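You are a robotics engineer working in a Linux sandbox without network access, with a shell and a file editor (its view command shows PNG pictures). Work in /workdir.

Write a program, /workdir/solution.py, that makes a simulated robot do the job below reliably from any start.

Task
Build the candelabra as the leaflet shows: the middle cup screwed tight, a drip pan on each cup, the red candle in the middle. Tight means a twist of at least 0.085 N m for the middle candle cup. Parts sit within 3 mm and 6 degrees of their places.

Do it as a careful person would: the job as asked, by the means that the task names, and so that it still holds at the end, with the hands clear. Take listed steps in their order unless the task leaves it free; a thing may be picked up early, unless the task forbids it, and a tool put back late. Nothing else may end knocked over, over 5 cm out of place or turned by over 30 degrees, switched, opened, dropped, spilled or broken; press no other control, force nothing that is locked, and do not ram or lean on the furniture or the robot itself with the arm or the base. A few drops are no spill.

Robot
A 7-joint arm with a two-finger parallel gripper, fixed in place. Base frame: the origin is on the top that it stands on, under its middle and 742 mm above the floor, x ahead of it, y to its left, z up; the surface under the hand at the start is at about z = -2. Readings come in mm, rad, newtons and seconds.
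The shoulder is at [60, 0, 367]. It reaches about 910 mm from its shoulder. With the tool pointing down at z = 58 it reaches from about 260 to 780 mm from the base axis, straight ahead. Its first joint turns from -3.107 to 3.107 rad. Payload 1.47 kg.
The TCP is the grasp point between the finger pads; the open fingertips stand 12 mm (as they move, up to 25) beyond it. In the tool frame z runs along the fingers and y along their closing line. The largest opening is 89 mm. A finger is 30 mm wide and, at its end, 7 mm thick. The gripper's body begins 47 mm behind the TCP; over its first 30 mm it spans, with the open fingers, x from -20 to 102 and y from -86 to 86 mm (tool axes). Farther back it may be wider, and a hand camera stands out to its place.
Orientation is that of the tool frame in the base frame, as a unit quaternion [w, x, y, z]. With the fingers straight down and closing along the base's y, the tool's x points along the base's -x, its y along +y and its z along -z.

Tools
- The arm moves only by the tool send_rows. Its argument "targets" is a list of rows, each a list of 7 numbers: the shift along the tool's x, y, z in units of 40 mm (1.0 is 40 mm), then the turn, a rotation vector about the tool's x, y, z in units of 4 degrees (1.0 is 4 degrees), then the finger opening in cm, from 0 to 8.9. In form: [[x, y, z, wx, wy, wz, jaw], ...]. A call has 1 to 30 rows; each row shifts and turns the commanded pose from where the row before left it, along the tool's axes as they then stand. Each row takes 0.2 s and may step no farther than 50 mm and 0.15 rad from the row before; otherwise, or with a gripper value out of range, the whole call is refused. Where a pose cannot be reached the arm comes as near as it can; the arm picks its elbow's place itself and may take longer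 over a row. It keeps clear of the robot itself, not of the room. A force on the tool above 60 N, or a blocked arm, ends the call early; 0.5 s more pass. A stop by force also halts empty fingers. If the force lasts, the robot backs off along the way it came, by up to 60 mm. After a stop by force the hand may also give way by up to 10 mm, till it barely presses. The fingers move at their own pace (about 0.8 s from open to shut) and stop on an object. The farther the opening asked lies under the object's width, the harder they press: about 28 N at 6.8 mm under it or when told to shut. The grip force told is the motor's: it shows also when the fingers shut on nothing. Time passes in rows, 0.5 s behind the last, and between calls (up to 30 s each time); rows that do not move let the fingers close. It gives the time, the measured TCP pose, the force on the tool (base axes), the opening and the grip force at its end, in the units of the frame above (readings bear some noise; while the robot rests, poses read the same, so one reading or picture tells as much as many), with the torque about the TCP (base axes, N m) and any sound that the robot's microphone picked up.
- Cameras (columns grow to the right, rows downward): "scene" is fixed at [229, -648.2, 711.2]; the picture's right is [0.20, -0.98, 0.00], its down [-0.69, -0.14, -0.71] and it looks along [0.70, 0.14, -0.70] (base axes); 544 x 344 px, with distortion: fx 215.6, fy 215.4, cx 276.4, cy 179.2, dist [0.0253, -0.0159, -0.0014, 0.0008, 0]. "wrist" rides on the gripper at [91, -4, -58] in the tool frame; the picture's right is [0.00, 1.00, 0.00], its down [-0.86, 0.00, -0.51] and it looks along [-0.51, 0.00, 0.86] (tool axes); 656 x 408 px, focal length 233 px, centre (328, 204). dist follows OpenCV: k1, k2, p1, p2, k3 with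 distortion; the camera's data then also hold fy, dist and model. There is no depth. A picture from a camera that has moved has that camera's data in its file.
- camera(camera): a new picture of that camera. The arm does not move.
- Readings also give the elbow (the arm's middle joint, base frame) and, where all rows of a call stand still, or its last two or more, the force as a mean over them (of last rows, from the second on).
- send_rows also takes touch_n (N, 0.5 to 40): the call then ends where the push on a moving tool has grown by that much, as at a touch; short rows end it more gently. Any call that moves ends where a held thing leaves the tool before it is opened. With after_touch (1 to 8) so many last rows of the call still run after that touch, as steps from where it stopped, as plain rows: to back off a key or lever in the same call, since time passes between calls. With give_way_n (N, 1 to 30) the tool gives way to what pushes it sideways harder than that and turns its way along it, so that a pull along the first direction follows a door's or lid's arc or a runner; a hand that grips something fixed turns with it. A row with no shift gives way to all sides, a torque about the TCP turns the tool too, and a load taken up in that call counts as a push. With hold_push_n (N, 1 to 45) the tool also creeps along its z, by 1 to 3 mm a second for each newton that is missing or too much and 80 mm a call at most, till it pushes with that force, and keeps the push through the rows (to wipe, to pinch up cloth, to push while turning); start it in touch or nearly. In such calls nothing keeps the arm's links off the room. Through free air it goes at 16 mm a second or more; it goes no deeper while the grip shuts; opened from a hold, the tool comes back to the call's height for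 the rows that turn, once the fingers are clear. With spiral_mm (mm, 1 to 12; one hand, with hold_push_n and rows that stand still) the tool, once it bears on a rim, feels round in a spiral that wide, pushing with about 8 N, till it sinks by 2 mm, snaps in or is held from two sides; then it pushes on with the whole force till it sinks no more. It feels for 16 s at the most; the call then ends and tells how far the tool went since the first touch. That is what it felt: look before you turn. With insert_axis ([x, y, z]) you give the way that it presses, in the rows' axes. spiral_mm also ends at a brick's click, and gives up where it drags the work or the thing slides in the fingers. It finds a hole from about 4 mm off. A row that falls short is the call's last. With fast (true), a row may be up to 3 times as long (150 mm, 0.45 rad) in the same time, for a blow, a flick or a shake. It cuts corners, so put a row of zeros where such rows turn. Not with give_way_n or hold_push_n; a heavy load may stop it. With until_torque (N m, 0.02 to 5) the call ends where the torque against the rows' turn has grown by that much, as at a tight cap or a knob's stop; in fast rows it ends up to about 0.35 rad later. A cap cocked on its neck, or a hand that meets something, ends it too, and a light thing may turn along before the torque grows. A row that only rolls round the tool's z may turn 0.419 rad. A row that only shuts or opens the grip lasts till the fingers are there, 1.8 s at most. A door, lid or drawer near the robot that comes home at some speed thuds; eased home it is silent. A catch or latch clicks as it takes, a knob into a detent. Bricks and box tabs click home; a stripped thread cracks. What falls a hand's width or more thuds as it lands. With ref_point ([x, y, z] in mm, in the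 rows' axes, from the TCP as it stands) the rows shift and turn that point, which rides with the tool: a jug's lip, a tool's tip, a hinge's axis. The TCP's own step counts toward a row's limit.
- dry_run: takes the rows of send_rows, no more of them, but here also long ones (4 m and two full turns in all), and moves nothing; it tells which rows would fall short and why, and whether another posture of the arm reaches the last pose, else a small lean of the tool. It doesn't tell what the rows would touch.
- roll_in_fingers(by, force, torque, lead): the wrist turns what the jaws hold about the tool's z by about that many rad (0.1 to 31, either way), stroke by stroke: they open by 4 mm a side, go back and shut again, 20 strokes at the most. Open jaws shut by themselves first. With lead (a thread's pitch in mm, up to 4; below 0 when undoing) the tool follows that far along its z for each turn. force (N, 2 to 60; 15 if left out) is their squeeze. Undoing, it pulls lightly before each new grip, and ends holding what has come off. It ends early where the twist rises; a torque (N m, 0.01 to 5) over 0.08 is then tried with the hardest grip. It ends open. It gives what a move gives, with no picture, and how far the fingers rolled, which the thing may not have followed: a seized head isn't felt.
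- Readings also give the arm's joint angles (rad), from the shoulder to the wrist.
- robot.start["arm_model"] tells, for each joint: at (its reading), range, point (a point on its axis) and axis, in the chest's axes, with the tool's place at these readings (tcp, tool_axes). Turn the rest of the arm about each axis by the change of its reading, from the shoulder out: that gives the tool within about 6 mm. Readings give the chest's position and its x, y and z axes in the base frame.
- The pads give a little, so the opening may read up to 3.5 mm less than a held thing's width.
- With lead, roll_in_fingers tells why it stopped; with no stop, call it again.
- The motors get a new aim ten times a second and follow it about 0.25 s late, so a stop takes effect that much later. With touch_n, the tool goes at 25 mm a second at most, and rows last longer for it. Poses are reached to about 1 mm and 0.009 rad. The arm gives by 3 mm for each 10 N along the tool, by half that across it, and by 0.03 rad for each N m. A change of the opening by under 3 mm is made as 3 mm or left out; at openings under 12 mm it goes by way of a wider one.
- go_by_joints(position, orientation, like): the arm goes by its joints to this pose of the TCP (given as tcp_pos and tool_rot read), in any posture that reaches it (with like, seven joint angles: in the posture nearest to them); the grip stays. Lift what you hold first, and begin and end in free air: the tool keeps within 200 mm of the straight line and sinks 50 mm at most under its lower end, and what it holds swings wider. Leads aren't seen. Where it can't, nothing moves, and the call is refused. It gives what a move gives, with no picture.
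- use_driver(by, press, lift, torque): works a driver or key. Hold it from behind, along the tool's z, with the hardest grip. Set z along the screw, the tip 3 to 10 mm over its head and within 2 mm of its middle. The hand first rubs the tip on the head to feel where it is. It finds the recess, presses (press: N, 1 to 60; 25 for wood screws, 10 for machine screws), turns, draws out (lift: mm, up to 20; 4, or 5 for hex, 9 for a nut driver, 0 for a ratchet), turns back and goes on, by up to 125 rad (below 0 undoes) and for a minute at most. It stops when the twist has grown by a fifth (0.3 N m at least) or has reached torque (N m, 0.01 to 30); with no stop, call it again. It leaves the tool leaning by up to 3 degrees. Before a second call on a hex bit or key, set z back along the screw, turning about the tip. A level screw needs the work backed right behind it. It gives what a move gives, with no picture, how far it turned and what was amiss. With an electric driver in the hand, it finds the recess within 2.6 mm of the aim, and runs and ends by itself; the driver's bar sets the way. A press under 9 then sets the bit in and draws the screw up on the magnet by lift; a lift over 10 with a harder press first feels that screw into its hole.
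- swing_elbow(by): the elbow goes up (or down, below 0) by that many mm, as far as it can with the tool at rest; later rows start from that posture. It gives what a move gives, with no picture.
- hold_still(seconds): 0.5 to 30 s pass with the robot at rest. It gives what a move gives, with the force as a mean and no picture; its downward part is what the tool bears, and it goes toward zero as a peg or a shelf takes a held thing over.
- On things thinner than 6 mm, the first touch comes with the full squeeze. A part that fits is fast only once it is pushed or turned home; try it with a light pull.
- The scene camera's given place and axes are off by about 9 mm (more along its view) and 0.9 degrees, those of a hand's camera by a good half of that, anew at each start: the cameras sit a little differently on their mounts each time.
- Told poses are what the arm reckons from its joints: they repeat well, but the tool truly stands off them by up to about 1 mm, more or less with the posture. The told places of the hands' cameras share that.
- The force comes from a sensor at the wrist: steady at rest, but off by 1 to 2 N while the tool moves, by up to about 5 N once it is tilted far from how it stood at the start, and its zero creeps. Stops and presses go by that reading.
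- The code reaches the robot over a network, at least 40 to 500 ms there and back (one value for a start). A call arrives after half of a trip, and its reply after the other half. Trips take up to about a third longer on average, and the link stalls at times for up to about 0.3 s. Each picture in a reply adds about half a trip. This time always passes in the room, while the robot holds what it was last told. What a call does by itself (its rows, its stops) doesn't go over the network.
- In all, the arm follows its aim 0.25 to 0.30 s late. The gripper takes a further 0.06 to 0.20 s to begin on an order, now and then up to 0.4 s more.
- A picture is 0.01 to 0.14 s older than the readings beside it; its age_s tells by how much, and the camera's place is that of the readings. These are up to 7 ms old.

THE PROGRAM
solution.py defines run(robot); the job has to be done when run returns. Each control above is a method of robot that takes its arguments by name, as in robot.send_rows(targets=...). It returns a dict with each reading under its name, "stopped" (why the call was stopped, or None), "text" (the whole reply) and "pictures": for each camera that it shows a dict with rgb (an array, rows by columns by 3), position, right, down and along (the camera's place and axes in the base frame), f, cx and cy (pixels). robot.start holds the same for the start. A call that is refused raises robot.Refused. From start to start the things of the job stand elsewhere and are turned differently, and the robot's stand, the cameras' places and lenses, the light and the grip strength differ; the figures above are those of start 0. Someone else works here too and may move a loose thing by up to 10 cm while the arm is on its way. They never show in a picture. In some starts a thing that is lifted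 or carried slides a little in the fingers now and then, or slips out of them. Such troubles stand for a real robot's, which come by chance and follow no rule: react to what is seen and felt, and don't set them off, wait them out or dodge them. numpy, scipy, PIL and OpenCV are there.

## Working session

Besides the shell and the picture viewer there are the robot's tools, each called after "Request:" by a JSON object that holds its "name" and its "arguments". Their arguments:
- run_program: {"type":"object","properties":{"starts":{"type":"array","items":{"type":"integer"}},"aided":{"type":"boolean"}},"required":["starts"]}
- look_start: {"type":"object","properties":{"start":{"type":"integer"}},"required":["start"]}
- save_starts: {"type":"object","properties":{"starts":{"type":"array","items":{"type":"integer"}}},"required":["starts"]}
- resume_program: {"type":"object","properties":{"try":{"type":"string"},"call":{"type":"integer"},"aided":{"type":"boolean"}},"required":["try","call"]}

Start 0 reads:
clock: 0.0
tcp_pos: [424.6, -183.4, 338.9]
tool_rot: [0.0, 0.0, 1.0, 0.0]
ft_force: [0.0, 0.0, 0.0]
torque: [0.0, 0.0, 0.0]
gripper_width: 88.8
gripper_force: 0.0
joint angles: [-1.063, -0.25, 0.552, 2.227, 0.143, 1.133, 2.555]
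elbow: [70.0, 39.0, 662.1]
chest position: [0.0, -0.0, 367.1]
chest axes: [[1.0, 0.0001, 0.0], [-0.0001, 1.0, 0.0], [0.0, 0.0, 1.0]]
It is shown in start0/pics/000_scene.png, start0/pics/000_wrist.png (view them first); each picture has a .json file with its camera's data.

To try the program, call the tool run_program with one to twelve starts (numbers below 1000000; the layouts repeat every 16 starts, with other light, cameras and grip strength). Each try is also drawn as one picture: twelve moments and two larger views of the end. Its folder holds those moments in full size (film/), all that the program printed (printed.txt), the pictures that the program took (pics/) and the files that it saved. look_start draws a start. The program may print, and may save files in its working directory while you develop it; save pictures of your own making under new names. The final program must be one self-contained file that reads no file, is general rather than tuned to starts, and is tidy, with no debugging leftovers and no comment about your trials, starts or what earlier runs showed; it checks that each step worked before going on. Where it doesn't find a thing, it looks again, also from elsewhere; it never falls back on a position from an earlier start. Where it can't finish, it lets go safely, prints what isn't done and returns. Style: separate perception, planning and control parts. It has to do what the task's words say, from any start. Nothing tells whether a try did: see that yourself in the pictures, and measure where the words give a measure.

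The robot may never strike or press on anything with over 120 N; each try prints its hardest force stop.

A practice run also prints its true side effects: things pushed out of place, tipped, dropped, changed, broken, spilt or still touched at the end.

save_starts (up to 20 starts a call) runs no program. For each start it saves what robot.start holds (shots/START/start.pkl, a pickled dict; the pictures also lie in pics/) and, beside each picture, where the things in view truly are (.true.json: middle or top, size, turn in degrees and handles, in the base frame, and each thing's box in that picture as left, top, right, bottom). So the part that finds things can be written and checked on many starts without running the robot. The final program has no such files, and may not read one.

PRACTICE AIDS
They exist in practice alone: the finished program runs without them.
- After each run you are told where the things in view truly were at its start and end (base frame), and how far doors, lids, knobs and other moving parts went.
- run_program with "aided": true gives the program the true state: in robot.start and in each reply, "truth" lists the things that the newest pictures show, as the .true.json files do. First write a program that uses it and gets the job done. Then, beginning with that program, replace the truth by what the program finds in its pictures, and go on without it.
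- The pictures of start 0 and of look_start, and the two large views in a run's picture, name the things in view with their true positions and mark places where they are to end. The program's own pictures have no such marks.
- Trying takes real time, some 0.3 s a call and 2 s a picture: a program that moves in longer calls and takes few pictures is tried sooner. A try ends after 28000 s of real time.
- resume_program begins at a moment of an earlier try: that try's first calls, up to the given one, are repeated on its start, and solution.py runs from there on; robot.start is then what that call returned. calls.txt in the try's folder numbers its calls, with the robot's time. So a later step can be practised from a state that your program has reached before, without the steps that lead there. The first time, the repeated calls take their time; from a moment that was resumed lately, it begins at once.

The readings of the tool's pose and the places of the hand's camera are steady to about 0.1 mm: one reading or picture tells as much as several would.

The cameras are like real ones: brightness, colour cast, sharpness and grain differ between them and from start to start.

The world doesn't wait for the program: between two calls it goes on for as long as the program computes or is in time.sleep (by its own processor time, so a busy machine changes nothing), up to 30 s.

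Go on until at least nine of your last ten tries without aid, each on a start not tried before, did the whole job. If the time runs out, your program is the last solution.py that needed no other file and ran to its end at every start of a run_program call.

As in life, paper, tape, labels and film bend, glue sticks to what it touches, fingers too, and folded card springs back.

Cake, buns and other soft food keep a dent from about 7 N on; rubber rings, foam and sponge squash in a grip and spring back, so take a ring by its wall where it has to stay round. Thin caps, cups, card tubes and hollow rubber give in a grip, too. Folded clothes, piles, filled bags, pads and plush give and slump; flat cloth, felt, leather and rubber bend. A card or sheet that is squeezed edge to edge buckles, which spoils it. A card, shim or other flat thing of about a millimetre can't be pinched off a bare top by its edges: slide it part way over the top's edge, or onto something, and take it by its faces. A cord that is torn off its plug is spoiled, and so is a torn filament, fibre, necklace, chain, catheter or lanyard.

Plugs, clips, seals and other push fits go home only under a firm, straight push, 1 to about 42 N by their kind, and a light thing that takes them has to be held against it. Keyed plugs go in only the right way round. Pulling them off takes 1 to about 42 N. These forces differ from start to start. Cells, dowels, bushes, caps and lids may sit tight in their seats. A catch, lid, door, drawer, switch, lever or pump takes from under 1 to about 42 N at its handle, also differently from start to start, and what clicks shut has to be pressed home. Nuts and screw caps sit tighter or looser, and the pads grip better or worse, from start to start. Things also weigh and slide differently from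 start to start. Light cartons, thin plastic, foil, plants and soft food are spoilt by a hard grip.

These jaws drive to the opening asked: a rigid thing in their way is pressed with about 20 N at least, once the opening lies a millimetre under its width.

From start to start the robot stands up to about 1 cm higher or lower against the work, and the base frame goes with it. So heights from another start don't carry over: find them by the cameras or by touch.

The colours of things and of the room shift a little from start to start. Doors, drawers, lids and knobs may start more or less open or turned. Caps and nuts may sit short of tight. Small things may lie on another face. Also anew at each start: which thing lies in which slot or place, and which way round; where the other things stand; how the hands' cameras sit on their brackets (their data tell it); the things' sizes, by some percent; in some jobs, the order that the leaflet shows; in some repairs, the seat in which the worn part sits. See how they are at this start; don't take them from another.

```bash
cd /workdir; ls -laR . | head -50; cat start0/pics/*.json; nproc; python3 -c "import cv2, scipy, numpy; print(cv2.__version__, scipy.__version__, numpy.__version__)"
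```

```text
.:
total 16
drwxr-xr-x  4 agent agent 4096 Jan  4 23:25 .
drwxr-xr-x 22 root  root  4096 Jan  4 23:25 ..
drwxr-xr-x  2 agent agent 4096 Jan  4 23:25 pics
drwxr-xr-x  3 agent agent 4096 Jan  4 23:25 start0

./pics:
total 8
drwxr-xr-x 2 agent agent 4096 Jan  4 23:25 .
drwxr-xr-x 4 agent agent 4096 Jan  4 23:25 ..

./start0:
total 12
drwxr-xr-x 3 agent agent 4096 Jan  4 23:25 .
drwxr-xr-x 4 agent agent 4096 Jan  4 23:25 ..
drwxr-xr-x 2 agent agent 4096 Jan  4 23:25 pics

./start0/pics:
total 704
drwxr-xr-x 2 agent agent   4096 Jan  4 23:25 .
drwxr-xr-x 3 agent agent   4096 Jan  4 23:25 ..
-rw-r--r-- 1 agent agent    274 Jan  1  1970 000_scene.json
-rw-r--r-- 1 agent agent 296370 Jan  1  1970 000_scene.png
-rw-r--r-- 1 agent agent    191 Jan  1  1970 000_wrist.json
-rw-r--r-- 1 agent agent 402632 Jan  1  1970 000_wrist.png
{"position": [229.0, -648.2, 711.2], "right": [0.2009, -0.9796, 0.0], "down": [-0.687, -0.1409, -0.7129], "along": [0.6983, 0.1432, -0.7013], "f": 215.6, "cx": 276.4, "cy": 179.2, "fy": 215.4, "dist": [0.0253, -0.0159, -0.0014, 0.0008, 0], "model": "radial", "age_s": 0.064}{"position": [332.7, -187.8, 397.5], "right": [-0.0036, 1.0, 0.0022], "down": [0.8588, 0.002, 0.5124], "along": [0.5124, 0.0038, -0.8588], "f": 232.7, "cx": 328.0, "cy": 204.0, "age_s": 0.07}2
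4.12.0 1.16.1 2.3.5
```

View /workdir/start0/pics/000_scene.png

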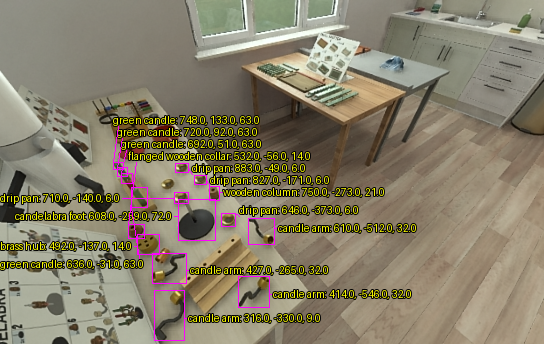

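View /workdir/start0/pics/000_wrist.png

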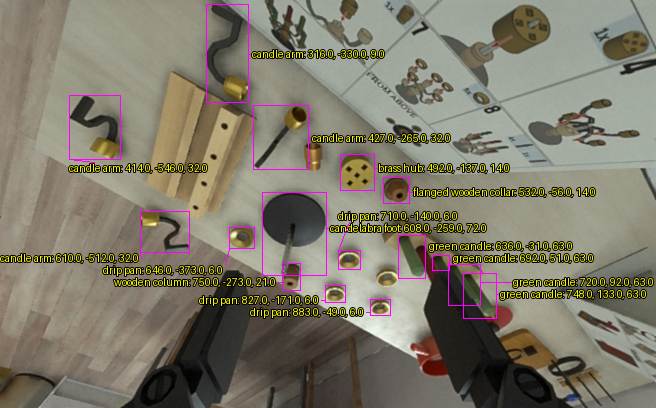

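Request:
{"name": "save_starts", "arguments": {"starts": [0,1,2,3,4,5,6,7,8,9,10,11,12,13,14,15]}}

```text
shots/0: start.pkl, pics/000_scene.true.json, pics/000_wrist.true.json
shots/1: start.pkl, pics/000_scene.true.json, pics/000_wrist.true.json
shots/2: start.pkl, pics/000_scene.true.json, pics/000_wrist.true.json
shots/3: start.pkl, pics/000_scene.true.json, pics/000_wrist.true.json
shots/4: start.pkl, pics/000_scene.true.json, pics/000_wrist.true.json
shots/5: start.pkl, pics/000_scene.true.json, pics/000_wrist.true.json
shots/6: start.pkl, pics/000_scene.true.json, pics/000_wrist.true.json
shots/7: start.pkl, pics/000_scene.true.json, pics/000_wrist.true.json
shots/8: start.pkl, pics/000_scene.true.json, pics/000_wrist.true.json
shots/9: start.pkl, pics/000_scene.true.json, pics/000_wrist.true.json
shots/10: start.pkl, pics/000_scene.true.json, pics/000_wrist.true.json
shots/11: start.pkl, pics/000_scene.true.json, pics/000_wrist.true.json
shots/12: start.pkl, pics/000_scene.true.json, pics/000_wrist.true.json
shots/13: start.pkl, pics/000_scene.true.json, pics/000_wrist.true.json
shots/14: start.pkl, pics/000_scene.true.json, pics/000_wrist.true.json
shots/15: start.pkl, pics/000_scene.true.json, pics/000_wrist.true.json
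```

Request:
{"name": "look_start", "arguments": {"start": 1}}

```text
clock: 0.0
tcp_pos: [291.5, 216.3, 277.8]
tool_rot: [0.0, 0.0, 1.0, 0.0]
ft_force: [0.0, 0.0, 0.0]
torque: [0.0, 0.0, 0.0]
gripper_width: 88.8
gripper_force: 0.1
joint angles: [0.77, -0.471, -0.016, 2.635, -0.009, 0.977, -2.382]
elbow: [-1.0, -61.0, 651.9]
chest position: [0.2, 0.0, 367.0]
chest axes: [[1.0, -0.0001, 0.0], [0.0001, 1.0, 0.0], [0.0, 0.0, 1.0]]
pictures: runs/002_start1/pics/000_scene.png, runs/002_start1/pics/000_wrist.png
```

```bash
cd /workdir; ls -R shots/0; cat shots/0/pics/000_scene.true.json; echo; cat shots/0/pics/000_wrist.true.json; python3 -c "
import pickle
d=pickle.load(open('shots/0/start.pkl','rb'))
for k,v in d.items():
    if k!='pictures': print(k, v)
for k,v in d['pictures'].items(): print(k, {a:(b if a!='rgb' else b.shape) for a,b in v.items()})
"
```

```text
shots/0:
pics
start.pkl

shots/0/pics:
000_scene.json
000_scene.png
000_scene.true.json
000_wrist.json
000_wrist.png
000_wrist.true.json
{"time_s": 0.0, "things": [{"name": "candelabra foot", "centre": [608.0, -259.0, 72.0], "size": [134.0, 134.0, 149.0], "yaw": 98.0, "tilt": 0, "foot_top_z": [-2.0, 147.0], "box": [178, 199, 215, 240]}, {"name": "wooden column", "centre": [750.0, -273.0, 21.0], "size": [38.0, 38.0, 46.0], "yaw": -53.0, "tilt": 0, "foot_top_z": [-2.0, 44.0], "box": [209, 186, 219, 200]}, {"name": "brass hub", "centre": [492.0, -137.0, 14.0], "size": [58.0, 58.0, 31.0], "yaw": 52.0, "tilt": 0, "foot_top_z": [-2.0, 29.0], "box": [137, 234, 159, 254]}, {"name": "candle arm", "centre": [414.0, -546.0, 32.0], "size": [102.0, 31.0, 67.0], "yaw": -28.0, "tilt": 52, "foot_top_z": [-29.0, 93.0], "box": [238, 276, 269, 307]}, {"name": "candle arm", "centre": [427.0, -265.0, 32.0], "size": [102.0, 31.0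, 67.0], "yaw": 136.0, "tilt": 52, "foot_top_z": [-29.0, 93.0], "box": [152, 253, 186, 283]}, {"name": "candle arm", "centre": [610.0, -512.0, 32.0], "size": [102.0, 31.0, 67.0], "yaw": -119.0, "tilt": 52, "foot_top_z": [-29.0, 93.0], "box": [248, 218, 274, 244]}, {"name": "candle arm", "centre": [316.0, -330.0, 9.0], "size": [102.0, 31.0, 67.0], "yaw": -24.0, "tilt": 90, "foot_top_z": [-13.0, 31.0], "box": [154, 290, 184, 340]}, {"name": "flanged wooden collar", "centre": [532.0, -56.0, 14.0], "size": [47.0, 47.0, 32.0], "yaw": 117.0, "tilt": 0, "foot_top_z": [-2.0, 30.0], "box": [128, 224, 144, 238]}, {"name": "drip pan", "centre": [646.0, -373.0, 6.0], "size": [51.0, 51.0, 16.0], "yaw": -23.0, "tilt": 0, "foot_top_z": [-2.0, 14.0], "box": [221, 213, 235, 226]}, {"name": "green candle", "centre": [692.0, 51.0, 63.0], "size": [23.0, 23.0, 119.0], "yaw": 101.0, "tilt": 0, "foot_top_z": [3.0, 122.0], "box": [121, 173, 132, 183]}, {"name": "drip pan", "centre": [827.0, -171.0, 6.0], "size": [51.0, 51.0, 16.0], "yaw": 19.0, "tilt": 0, "foot_top_z": [-2.0, 14.0], "box": [194, 175, 206, 184]}, {"name": "green candle", "centre": [720.0, 92.0, 63.0], "size": [23.0, 23.0, 119.0], "yaw": 177.0, "tilt": 0, "foot_top_z": [3.0, 122.0], "box": [117, 167, 127, 176]}, {"name": "drip pan", "centre": [883.0, -49.0, 6.0], "size": [51.0, 51.0, 16.0], "yaw": 131.0, "tilt": 0, "foot_top_z": [-2.0, 14.0], "box": [175, 163, 188, 172]}, {"name": "green candle", "centre": [748.0, 133.0, 63.0], "size": [23.0, 23.0, 119.0], "yaw": -75.0, "tilt": 0, "foot_top_z": [3.0, 122.0], "box": [113, 162, 123, 169]}, {"name": "drip pan", "centre": [710.0, -140.0, 6.0], "size": [51.0, 51.0, 16.0], "yaw": 162.0, "tilt": 0, "foot_top_z": [-2.0, 14.0], "box": [174, 192, 188, 203]}, {"name": "green candle", "centre":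 [636.0, -31.0, 63.0], "size": [23.0, 23.0, 119.0], "yaw": -93.0, "tilt": 0, "foot_top_z": [3.0, 122.0], "box": [131, 187, 147, 207]}]}
{"time_s": 0.0, "things": [{"name": "candelabra foot", "centre": [608.0, -259.0, 72.0], "size": [134.0, 134.0, 149.0], "yaw": 98.0, "tilt": 0, "foot_top_z": [-2.0, 147.0], "box": [262, 192, 326, 275]}, {"name": "wooden column", "centre": [750.0, -273.0, 21.0], "size": [38.0, 38.0, 46.0], "yaw": -53.0, "tilt": 0, "foot_top_z": [-2.0, 44.0], "box": [282, 263, 300, 290]}, {"name": "brass hub", "centre": [492.0, -137.0, 14.0], "size": [58.0, 58.0, 31.0], "yaw": 52.0, "tilt": 0, "foot_top_z": [-2.0, 29.0], "box": [340, 154, 374, 190]}, {"name": "candle arm", "centre": [414.0, -546.0, 32.0], "size": [102.0, 31.0, 67.0], "yaw": -28.0, "tilt": 52, "foot_top_z": [-29.0, 93.0], "box": [69, 95, 120, 159]}, {"name": "candle arm", "centre": [427.0, -265.0, 32.0], "size": [102.0, 31.0, 67.0], "yaw": 136.0, "tilt": 52, "foot_top_z": [-29.0, 93.0], "box": [253, 105, 308, 169]}, {"name": "candle arm", "centre": [610.0, -512.0, 32.0], "size": [102.0, 31.0, 67.0], "yaw": -119.0, "tilt": 52, "foot_top_z": [-29.0, 93.0], "box": [140, 211, 189, 252]}, {"name": "candle arm", "centre": [316.0, -330.0, 9.0], "size": [102.0, 31.0, 67.0], "yaw": -24.0, "tilt": 90, "foot_top_z": [-13.0, 31.0], "box": [206, 4, 248, 102]}, {"name": "flanged wooden collar", "centre": [532.0, -56.0, 14.0], "size": [47.0, 47.0, 32.0], "yaw": 117.0, "tilt": 0, "foot_top_z": [-2.0, 30.0], "box": [383, 177, 409, 203]}, {"name": "drip pan", "centre": [646.0, -373.0, 6.0], "size": [51.0, 51.0, 16.0], "yaw": -23.0, "tilt": 0, "foot_top_z": [-2.0, 14.0], "box": [229, 227, 254, 248]}, {"name": "green candle", "centre": [692.0, 51.0, 63.0], "size": [23.0, 23.0, 119.0], "yaw": 101.0, "tilt": 0, "foot_top_z":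 [3.0, 122.0], "box": [432, 255, 449, 270]}, {"name": "drip pan", "centre": [827.0, -171.0, 6.0], "size": [51.0, 51.0, 16.0], "yaw": 19.0, "tilt": 0, "foot_top_z": [-2.0, 14.0], "box": [325, 285, 345, 302]}, {"name": "green candle", "centre": [720.0, 92.0, 63.0], "size": [23.0, 23.0, 119.0], "yaw": 177.0, "tilt": 0, "foot_top_z": [3.0, 122.0], "box": [448, 264, 480, 305]}, {"name": "drip pan", "centre": [883.0, -49.0, 6.0], "size": [51.0, 51.0, 16.0], "yaw": 131.0, "tilt": 0, "foot_top_z": [-2.0, 14.0], "box": [370, 299, 390, 315]}, {"name": "green candle", "centre": [748.0, 133.0, 63.0], "size": [23.0, 23.0, 119.0], "yaw": -75.0, "tilt": 0, "foot_top_z": [3.0, 122.0], "box": [463, 273, 496, 318]}, {"name": "drip pan", "centre": [710.0, -140.0, 6.0], "size": [51.0, 51.0, 16.0], "yaw": 162.0, "tilt": 0, "foot_top_z": [-2.0, 14.0], "box": [338, 250, 360, 269]}, {"name": "green candle", "centre": [636.0, -31.0, 63.0], "size": [23.0, 23.0, 119.0], "yaw": -93.0, "tilt": 0, "foot_top_z": [3.0, 122.0], "box": [398, 235, 425, 278]}]}stopped None
text clock: 0.0
tcp_pos: [424.6, -183.4, 338.9]
tool_rot: [0.0, 0.0, 1.0, 0.0]
ft_force: [0.0, 0.0, 0.0]
torque: [0.0, 0.0, 0.0]
gripper_width: 88.8
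gripper_force: 0.0
joint angles: [-1.063, -0.25, 0.552, 2.227, 0.143, 1.133, 2.555]
elbow: [70.0, 39.0, 662.1]
chest position: [0.0, -0.0, 367.1]
chest axes: [[1.0, 0.0001, 0.0], [-0.0001, 1.0, 0.0], [0.0, 0.0, 1.0]]
clock 0.0
tcp_pos [424.6, -183.4, 338.9]
tool_rot [0.0, 0.0, 1.0, 0.0]
ft_force [0.0, 0.0, 0.0]
torque [0.0, 0.0, 0.0]
gripper_width 88.8
gripper_force 0.0
joint angles [-1.063, -0.25, 0.552, 2.227, 0.143, 1.133, 2.555]
elbow [70.0, 39.0, 662.1]
chest position [0.0, -0.0, 367.1]
chest axes [[1.0, 0.0001, 0.0], [-0.0001, 1.0, 0.0], [0.0, 0.0, 1.0]]
arm_model {'at': [-1.06238, -0.24941, 0.55152, 2.22739, 0.14329, 1.1322, 2.55534], 'range': [[-3.05433, 3.05433], [-2.02458, 2.05949], [-3.05433, 3.05433], [-0.05236, 3.15905], [-3.05433, 3.05433], [-1.65806, 3.10669], [-3.05433, 3.05433]], 'point': [[60.0, 0.0, 0.0], [60.0, 0.0, 0.0], [24.8, 63.2, 284.0], [69.9, 38.7, 295.0], [361.5, -141.6, 218.9], [361.5, -141.6, 218.9], [424.8, -183.6, 121.8]], 'axis': [[0.0, 0.0, 1.0], [0.8735, 0.4868, 0.0], [-0.1201, 0.2156, 0.9691], [0.4969, 0.8581, -0.1293], [0.7541, -0.5007, -0.425], [0.5531, 0.8331, 0.0], [-0.0003, 0.0002, -1.0]], 'slides': [False, False, False, False, False, False, False], 'tcp': [424.7, -183.6, -28.0], 'tool_axes': [[-1.0, -0.0002, 0.0003], [-0.0002, 1.0, 0.0002], [-0.0003, 0.0002, -1.0]]}
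scene {'position': array([ 229. , -648.2,  711.2]), 'right': array([ 0.2009, -0.9796,  0.    ]), 'down': array([-0.687 , -0.1409, -0.7129]), 'along': array([ 0.6983,  0.1432, -0.7013]), 'f': 215.6, 'cx': 276.4, 'cy': 179.2, 'fy': 215.4, 'dist': array([ 0.0253, -0.0159, -0.0014,  0.0008,  0.    ]), 'model': 'radial', 'age_s': 0.064, 'rgb': (344, 544, 3)}
wrist {'position': array([ 332.7, -187.8,  397.5]), 'right': array([-0.0036,  1.    ,  0.0022]), 'down': array([0.8588, 0.002 , 0.5124]), 'along': array([ 0.5124,  0.0038, -0.8588]), 'f': 232.7, 'cx': 328.0, 'cy': 204.0, 'age_s': 0.07, 'rgb': (408, 656, 3)}
```

View /workdir/runs/002_start1/pics/000_wrist.png

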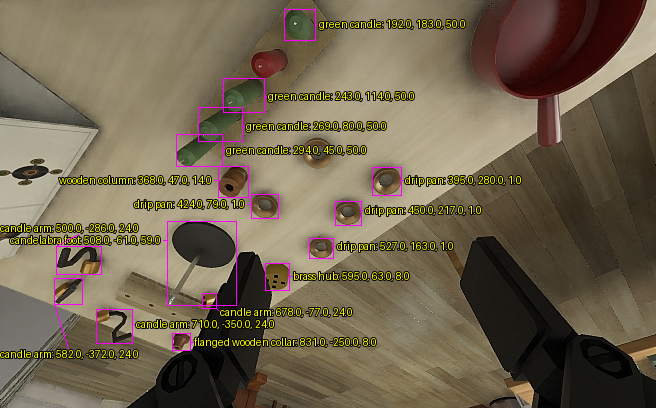

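View /workdir/runs/002_start1/pics/000_scene.png

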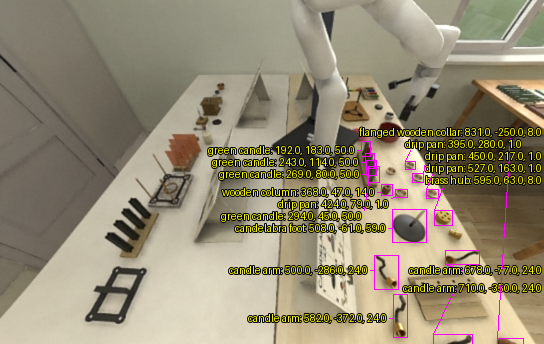

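```bash
cd /workdir; mkdir -p dev; cat > dev/mont.py <<'E'
import pickle,cv2,numpy as np
for cam in ['scene','wrist']:
  for g in range(2):
    ims=[]
    for s in range(g*8,g*8+8):
        d=pickle.load(open(f'shots/{s}/start.pkl','rb'))
        im=d['pictures'][cam]['rgb'][:,:,::-1].copy()
        cv2.putText(im,str(s),(5,20),0,0.7,(0,0,255),2)
        ims.append(im)
    ims.append(ims[0]*0)
    M=np.vstack([np.hstack(ims[i*3:i*3+3]) for i in range(3)])
    cv2.imwrite(f'dev/m_{cam}{g}.png',M)
E
python3 dev/mont.py; python3 - <<'E'
import json,pickle
for s in range(16):
    d=pickle.load(open(f'/workdir/shots/{s}/start.pkl','rb'))
    print('==',s,d['tcp_pos'],d['tool_rot'],d['pictures']['scene']['position'],d['pictures']['scene']['f'],d['pictures']['wrist']['f'])
    T={}
    for c in ['scene','wrist']:
        for t in json.load(open(f'/workdir/shots/{s}/pics/000_{c}.true.json'))['things']:
            T[(t['name'],tuple(t['centre']))]=t
    if s<3:
      for k in sorted(T): t=T[k];print('  ',{a:b for a,b in t.items() if a!='box'})
    print(sorted(set(k[0] for k in T)), len(T))
E
```

```text
== 0 [424.6, -183.4, 338.9] [0.0, 0.0, 1.0, 0.0] [ 229.  -648.2  711.2] 215.6 232.7
   {'name': 'brass hub', 'centre': [492.0, -137.0, 14.0], 'size': [58.0, 58.0, 31.0], 'yaw': 52.0, 'tilt': 0, 'foot_top_z': [-2.0, 29.0]}
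   {'name': 'candelabra foot', 'centre': [608.0, -259.0, 72.0], 'size': [134.0, 134.0, 149.0], 'yaw': 98.0, 'tilt': 0, 'foot_top_z': [-2.0, 147.0]}
   {'name': 'candle arm', 'centre': [316.0, -330.0, 9.0], 'size': [102.0, 31.0, 67.0], 'yaw': -24.0, 'tilt': 90, 'foot_top_z': [-13.0, 31.0]}
   {'name': 'candle arm', 'centre': [414.0, -546.0, 32.0], 'size': [102.0, 31.0, 67.0], 'yaw': -28.0, 'tilt': 52, 'foot_top_z': [-29.0, 93.0]}
   {'name': 'candle arm', 'centre': [427.0, -265.0, 32.0], 'size': [102.0, 31.0, 67.0], 'yaw': 136.0, 'tilt': 52, 'foot_top_z': [-29.0, 93.0]}
   {'name': 'candle arm', 'centre': [610.0, -512.0, 32.0], 'size': [102.0, 31.0, 67.0], 'yaw': -119.0, 'tilt': 52, 'foot_top_z': [-29.0, 93.0]}
   {'name': 'drip pan', 'centre': [646.0, -373.0, 6.0], 'size': [51.0, 51.0, 16.0], 'yaw': -23.0, 'tilt': 0, 'foot_top_z': [-2.0, 14.0]}
   {'name': 'drip pan', 'centre': [710.0, -140.0, 6.0], 'size': [51.0, 51.0, 16.0], 'yaw': 162.0, 'tilt': 0, 'foot_top_z': [-2.0, 14.0]}
   {'name': 'drip pan', 'centre': [827.0, -171.0, 6.0], 'size': [51.0, 51.0, 16.0], 'yaw': 19.0, 'tilt': 0, 'foot_top_z': [-2.0, 14.0]}
   {'name': 'drip pan', 'centre': [883.0, -49.0, 6.0], 'size': [51.0, 51.0, 16.0], 'yaw': 131.0, 'tilt': 0, 'foot_top_z': [-2.0, 14.0]}
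   {'name': 'flanged wooden collar', 'centre': [532.0, -56.0, 14.0], 'size': [47.0, 47.0, 32.0], 'yaw': 117.0, 'tilt': 0, 'foot_top_z': [-2.0, 30.0]}
   {'name': 'green candle', 'centre': [636.0, -31.0, 63.0], 'size': [23.0, 23.0, 119.0], 'yaw': -93.0, 'tilt': 0, 'foot_top_z': [3.0, 122.0]}
   {'name': 'green candle', 'centre': [692.0, 51.0, 63.0], 'size': [23.0, 23.0, 119.0], 'yaw': 101.0, 'tilt': 0, 'foot_top_z': [3.0, 122.0]}
   {'name': 'green candle', 'centre': [720.0, 92.0, 63.0], 'size': [23.0, 23.0, 119.0], 'yaw': 177.0, 'tilt': 0, 'foot_top_z': [3.0, 122.0]}
   {'name': 'green candle', 'centre': [748.0, 133.0, 63.0], 'size': [23.0, 23.0, 119.0], 'yaw': -75.0, 'tilt': 0, 'foot_top_z': [3.0, 122.0]}
   {'name': 'wooden column', 'centre': [750.0, -273.0, 21.0], 'size': [38.0, 38.0, 46.0], 'yaw': -53.0, 'tilt': 0, 'foot_top_z': [-2.0, 44.0]}
['brass hub', 'candelabra foot', 'candle arm', 'drip pan', 'flanged wooden collar', 'green candle', 'wooden column'] 16
== 1 [291.5, 216.3, 277.8] [0.0, 0.0, 1.0, 0.0] [ 394.3 -643.5  704.8] 204.6 243.4
   {'name': 'brass hub', 'centre': [595.0, 63.0, 8.0], 'size': [51.0, 51.0, 27.0], 'yaw': 71.0, 'tilt': 0, 'foot_top_z': [-6.0, 21.0]}
   {'name': 'candelabra foot', 'centre': [508.0, -61.0, 59.0], 'size': [116.0, 116.0, 129.0], 'yaw': 134.0, 'tilt': 0, 'foot_top_z': [-6.0, 123.0]}
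   {'name': 'candle arm', 'centre': [500.0, -286.0, 24.0], 'size': [88.0, 27.0, 58.0], 'yaw': -23.0, 'tilt': 52, 'foot_top_z': [-29.0, 76.0]}
   {'name': 'candle arm', 'centre': [582.0, -372.0, 24.0], 'size': [88.0, 27.0, 58.0], 'yaw': -63.0, 'tilt': 52, 'foot_top_z': [-29.0, 76.0]}
   {'name': 'candle arm', 'centre': [678.0, -77.0, 24.0], 'size': [88.0, 27.0, 58.0], 'yaw': -131.0, 'tilt': 52, 'foot_top_z': [-29.0, 76.0]}
   {'name': 'candle arm', 'centre': [710.0, -350.0, 24.0], 'size': [88.0, 27.0, 58.0], 'yaw': -117.0, 'tilt': 52, 'foot_top_z': [-29.0, 76.0]}
   {'name': 'drip pan', 'centre': [395.0, 280.0, 1.0], 'size': [44.0, 44.0, 14.0], 'yaw': 136.0, 'tilt': 0, 'foot_top_z': [-6.0, 8.0]}
   {'name': 'drip pan', 'centre': [424.0, 79.0, 1.0], 'size': [44.0, 44.0, 14.0], 'yaw': 67.0, 'tilt': 0, 'foot_top_z': [-6.0, 8.0]}
   {'name': 'drip pan', 'centre': [450.0, 217.0, 1.0], 'size': [44.0, 44.0, 14.0], 'yaw': 161.0, 'tilt': 0, 'foot_top_z': [-6.0, 8.0]}
   {'name': 'drip pan', 'centre': [527.0, 163.0, 1.0], 'size': [44.0, 44.0, 14.0], 'yaw': -27.0, 'tilt': 0, 'foot_top_z': [-6.0, 8.0]}
   {'name': 'flanged wooden collar', 'centre': [831.0, -250.0, 8.0], 'size': [41.0, 41.0, 28.0], 'yaw': 12.0, 'tilt': 0, 'foot_top_z': [-6.0, 22.0]}
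   {'name': 'green candle', 'centre': [192.0, 183.0, 50.0], 'size': [20.0, 20.0, 103.0], 'yaw': 76.0, 'tilt': 0, 'foot_top_z': [-1.0, 102.0]}
   {'name': 'green candle', 'centre': [243.0, 114.0, 50.0], 'size': [20.0, 20.0, 103.0], 'yaw': -51.0, 'tilt': 0, 'foot_top_z': [-1.0, 102.0]}
   {'name': 'green candle', 'centre': [269.0, 80.0, 50.0], 'size': [20.0, 20.0, 103.0], 'yaw': 13.0, 'tilt': 0, 'foot_top_z': [-1.0, 102.0]}
   {'name': 'green candle', 'centre': [294.0, 45.0, 50.0], 'size': [20.0, 20.0, 103.0], 'yaw': -149.0, 'tilt': 0, 'foot_top_z': [-1.0, 102.0]}
   {'name': 'wooden column', 'centre': [368.0, 47.0, 14.0], 'size': [33.0, 33.0, 40.0], 'yaw': 4.0, 'tilt': 0, 'foot_top_z': [-6.0, 34.0]}
['brass hub', 'candelabra foot', 'candle arm', 'drip pan', 'flanged wooden collar', 'green candle', 'wooden column'] 16
== 2 [351.9, -274.8, 306.0] [-0.001, 0.0, 1.0, 0.001] [221.3 640.9 707.9] 285.4 271.9
   {'name': 'brass hub', 'centre': [520.0, -369.0, 10.0], 'size': [50.0, 50.0, 27.0], 'yaw': -179.0, 'tilt': 0, 'foot_top_z': [-3.0, 24.0]}
   {'name': 'candelabra foot', 'centre': [325.0, -273.0, 61.0], 'size': [116.0, 116.0, 129.0], 'yaw': 176.0, 'tilt': 0, 'foot_top_z': [-3.0, 125.0]}
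   {'name': 'candle arm', 'centre': [213.0, -643.0, 23.0], 'size': [88.0, 27.0, 58.0], 'yaw': 118.0, 'tilt': 20, 'foot_top_z': [-20.0, 65.0]}
   {'name': 'candle arm', 'centre': [243.0, -410.0, 26.0], 'size': [88.0, 27.0, 58.0], 'yaw': 57.0, 'tilt': 52, 'foot_top_z': [-26.0, 79.0]}
   {'name': 'candle arm', 'centre': [322.0, -673.0, 26.0], 'size': [88.0, 27.0, 58.0], 'yaw': -151.0, 'tilt': 52, 'foot_top_z': [-26.0, 79.0]}
   {'name': 'candle arm', 'centre': [518.0, -620.0, 6.0], 'size': [88.0, 27.0, 58.0], 'yaw': 168.0, 'tilt': 90, 'foot_top_z': [-13.0, 25.0]}
   {'name': 'drip pan', 'centre': [446.0, -182.0, 4.0], 'size': [44.0, 44.0, 14.0], 'yaw': -102.0, 'tilt': 0, 'foot_top_z': [-3.0, 11.0]}
   {'name': 'drip pan', 'centre': [466.0, -46.0, 4.0], 'size': [44.0, 44.0, 14.0], 'yaw': 121.0, 'tilt': 0, 'foot_top_z': [-3.0, 11.0]}
   {'name': 'drip pan', 'centre': [483.0, 96.0, 4.0], 'size': [44.0, 44.0, 14.0], 'yaw': -137.0, 'tilt': 0, 'foot_top_z': [-3.0, 11.0]}
   {'name': 'drip pan', 'centre': [523.0, -163.0, 4.0], 'size': [44.0, 44.0, 14.0], 'yaw': -21.0, 'tilt': 0, 'foot_top_z': [-3.0, 11.0]}
   {'name': 'flanged wooden collar', 'centre': [458.0, -260.0, 11.0], 'size': [41.0, 41.0, 28.0], 'yaw': 175.0, 'tilt': 0, 'foot_top_z': [-3.0, 25.0]}
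   {'name': 'green candle', 'centre': [250.0, 76.0, 53.0], 'size': [20.0, 20.0, 102.0], 'yaw': 45.0, 'tilt': 0, 'foot_top_z': [1.0, 104.0]}
   {'name': 'green candle', 'centre': [251.0, 33.0, 53.0], 'size': [20.0, 20.0, 102.0], 'yaw': -34.0, 'tilt': 0, 'foot_top_z': [1.0, 104.0]}
   {'name': 'green candle', 'centre': [252.0, -96.0, 53.0], 'size': [20.0, 20.0, 102.0], 'yaw': 178.0, 'tilt': 0, 'foot_top_z': [1.0, 104.0]}
   {'name': 'green candle', 'centre': [252.0, -53.0, 53.0], 'size': [20.0, 20.0, 102.0], 'yaw': -157.0, 'tilt': 0, 'foot_top_z': [1.0, 104.0]}
   {'name': 'wooden column', 'centre': [506.0, -549.0, 17.0], 'size': [33.0, 33.0, 40.0], 'yaw': 15.0, 'tilt': 0, 'foot_top_z': [-3.0, 37.0]}
['brass hub', 'candelabra foot', 'candle arm', 'drip pan', 'flanged wooden collar', 'green candle', 'wooden column'] 16
== 3 [319.6, 256.9, 234.9] [0.0, 0.0, 1.0, 0.0] [ 228.5 -496.5  705.8] 210.2 262.0
['brass hub', 'candelabra foot', 'candle arm', 'drip pan', 'flanged wooden collar', 'green candle', 'wooden column'] 16
== 4 [394.9, -353.0, 336.8] [0.0, -0.001, 1.0, 0.0] [406.3 493.2 708.3] 229.5 278.2
['brass hub', 'candelabra foot', 'candle arm', 'drip pan', 'flanged wooden collar', 'green candle', 'wooden column'] 16
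== 5 [287.6, 240.9, 299.9] [0.0, 0.0, 1.0, 0.0] [401.1 493.2 541. ] 180.8 238.0
['brass hub', 'candelabra foot', 'candle arm', 'drip pan', 'flanged wooden collar', 'green candle', 'wooden column'] 16
== 6 [294.8, 415.0, 305.5] [0.0, 0.0, 1.0, 0.0] [ 405.8 -489.6  715. ] 235.2 261.1
['brass hub', 'candelabra foot', 'candle arm', 'drip pan', 'flanged wooden collar', 'green candle', 'wooden column'] 16
== 7 [282.5, -230.4, 284.6] [0.0, 0.0, 1.0, 0.0] [396.1 641.3 704.9] 265.3 238.0
['brass hub', 'candelabra foot', 'candle arm', 'drip pan', 'flanged wooden collar', 'green candle', 'wooden column'] 16
== 8 [150.0, 24.3, 188.3] [0.003, 0.972, 0.154, -0.178] [ 218.  -639.7  710.4] 217.2 254.2
['brass hub', 'candelabra foot', 'candle arm', 'drip pan', 'flanged wooden collar', 'green candle', 'wooden column'] 16
== 9 [308.6, 417.7, 311.5] [-0.001, 0.002, 1.0, 0.002] [ 396.3 -491.9  703.7] 227.9 251.4
['brass hub', 'candelabra foot', 'candle arm', 'drip pan', 'flanged wooden collar', 'green candle', 'wooden column'] 16
== 10 [156.4, 449.6, 294.6] [0.0, 0.0, 1.0, 0.0] [395.8 644.2 542.7] 205.7 233.7
['brass hub', 'candelabra foot', 'candle arm', 'drip pan', 'flanged wooden collar', 'green candle', 'wooden column'] 16
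== 11 [457.1, 247.4, 304.9] [0.0, 0.0, 1.0, 0.0] [ 222.5 -640.7  711.7] 266.3 224.5
['brass hub', 'candelabra foot', 'candle arm', 'drip pan', 'flanged wooden collar', 'green candle', 'wooden column'] 16
== 12 [435.7, -154.8, 300.3] [0.001, 0.0, 1.0, -0.001] [403.7 493.8 709.1] 298.9 238.4
['brass hub', 'candelabra foot', 'candle arm', 'drip pan', 'flanged wooden collar', 'green candle', 'wooden column'] 16
== 13 [123.4, 420.0, 272.0] [0.0, 0.0, 1.0, 0.001] [396.8 646.5 700.9] 237.4 233.3
['brass hub', 'candelabra foot', 'candle arm', 'drip pan', 'flanged wooden collar', 'green candle', 'wooden column'] 16
== 14 [345.4, 374.5, 324.8] [0.001, 0.0, 1.0, 0.0] [ 398.3 -490.6  552.7] 224.9 234.0
['brass hub', 'candelabra foot', 'candle arm', 'drip pan', 'flanged wooden collar', 'green candle', 'wooden column'] 16
== 15 [528.2, -82.2, 246.4] [0.001, 0.001, 1.0, 0.0] [402.  494.7 700.9] 220.0 232.0
['brass hub', 'candelabra foot', 'candle arm', 'drip pan', 'flanged wooden collar', 'green candle', 'wooden column'] 16
```

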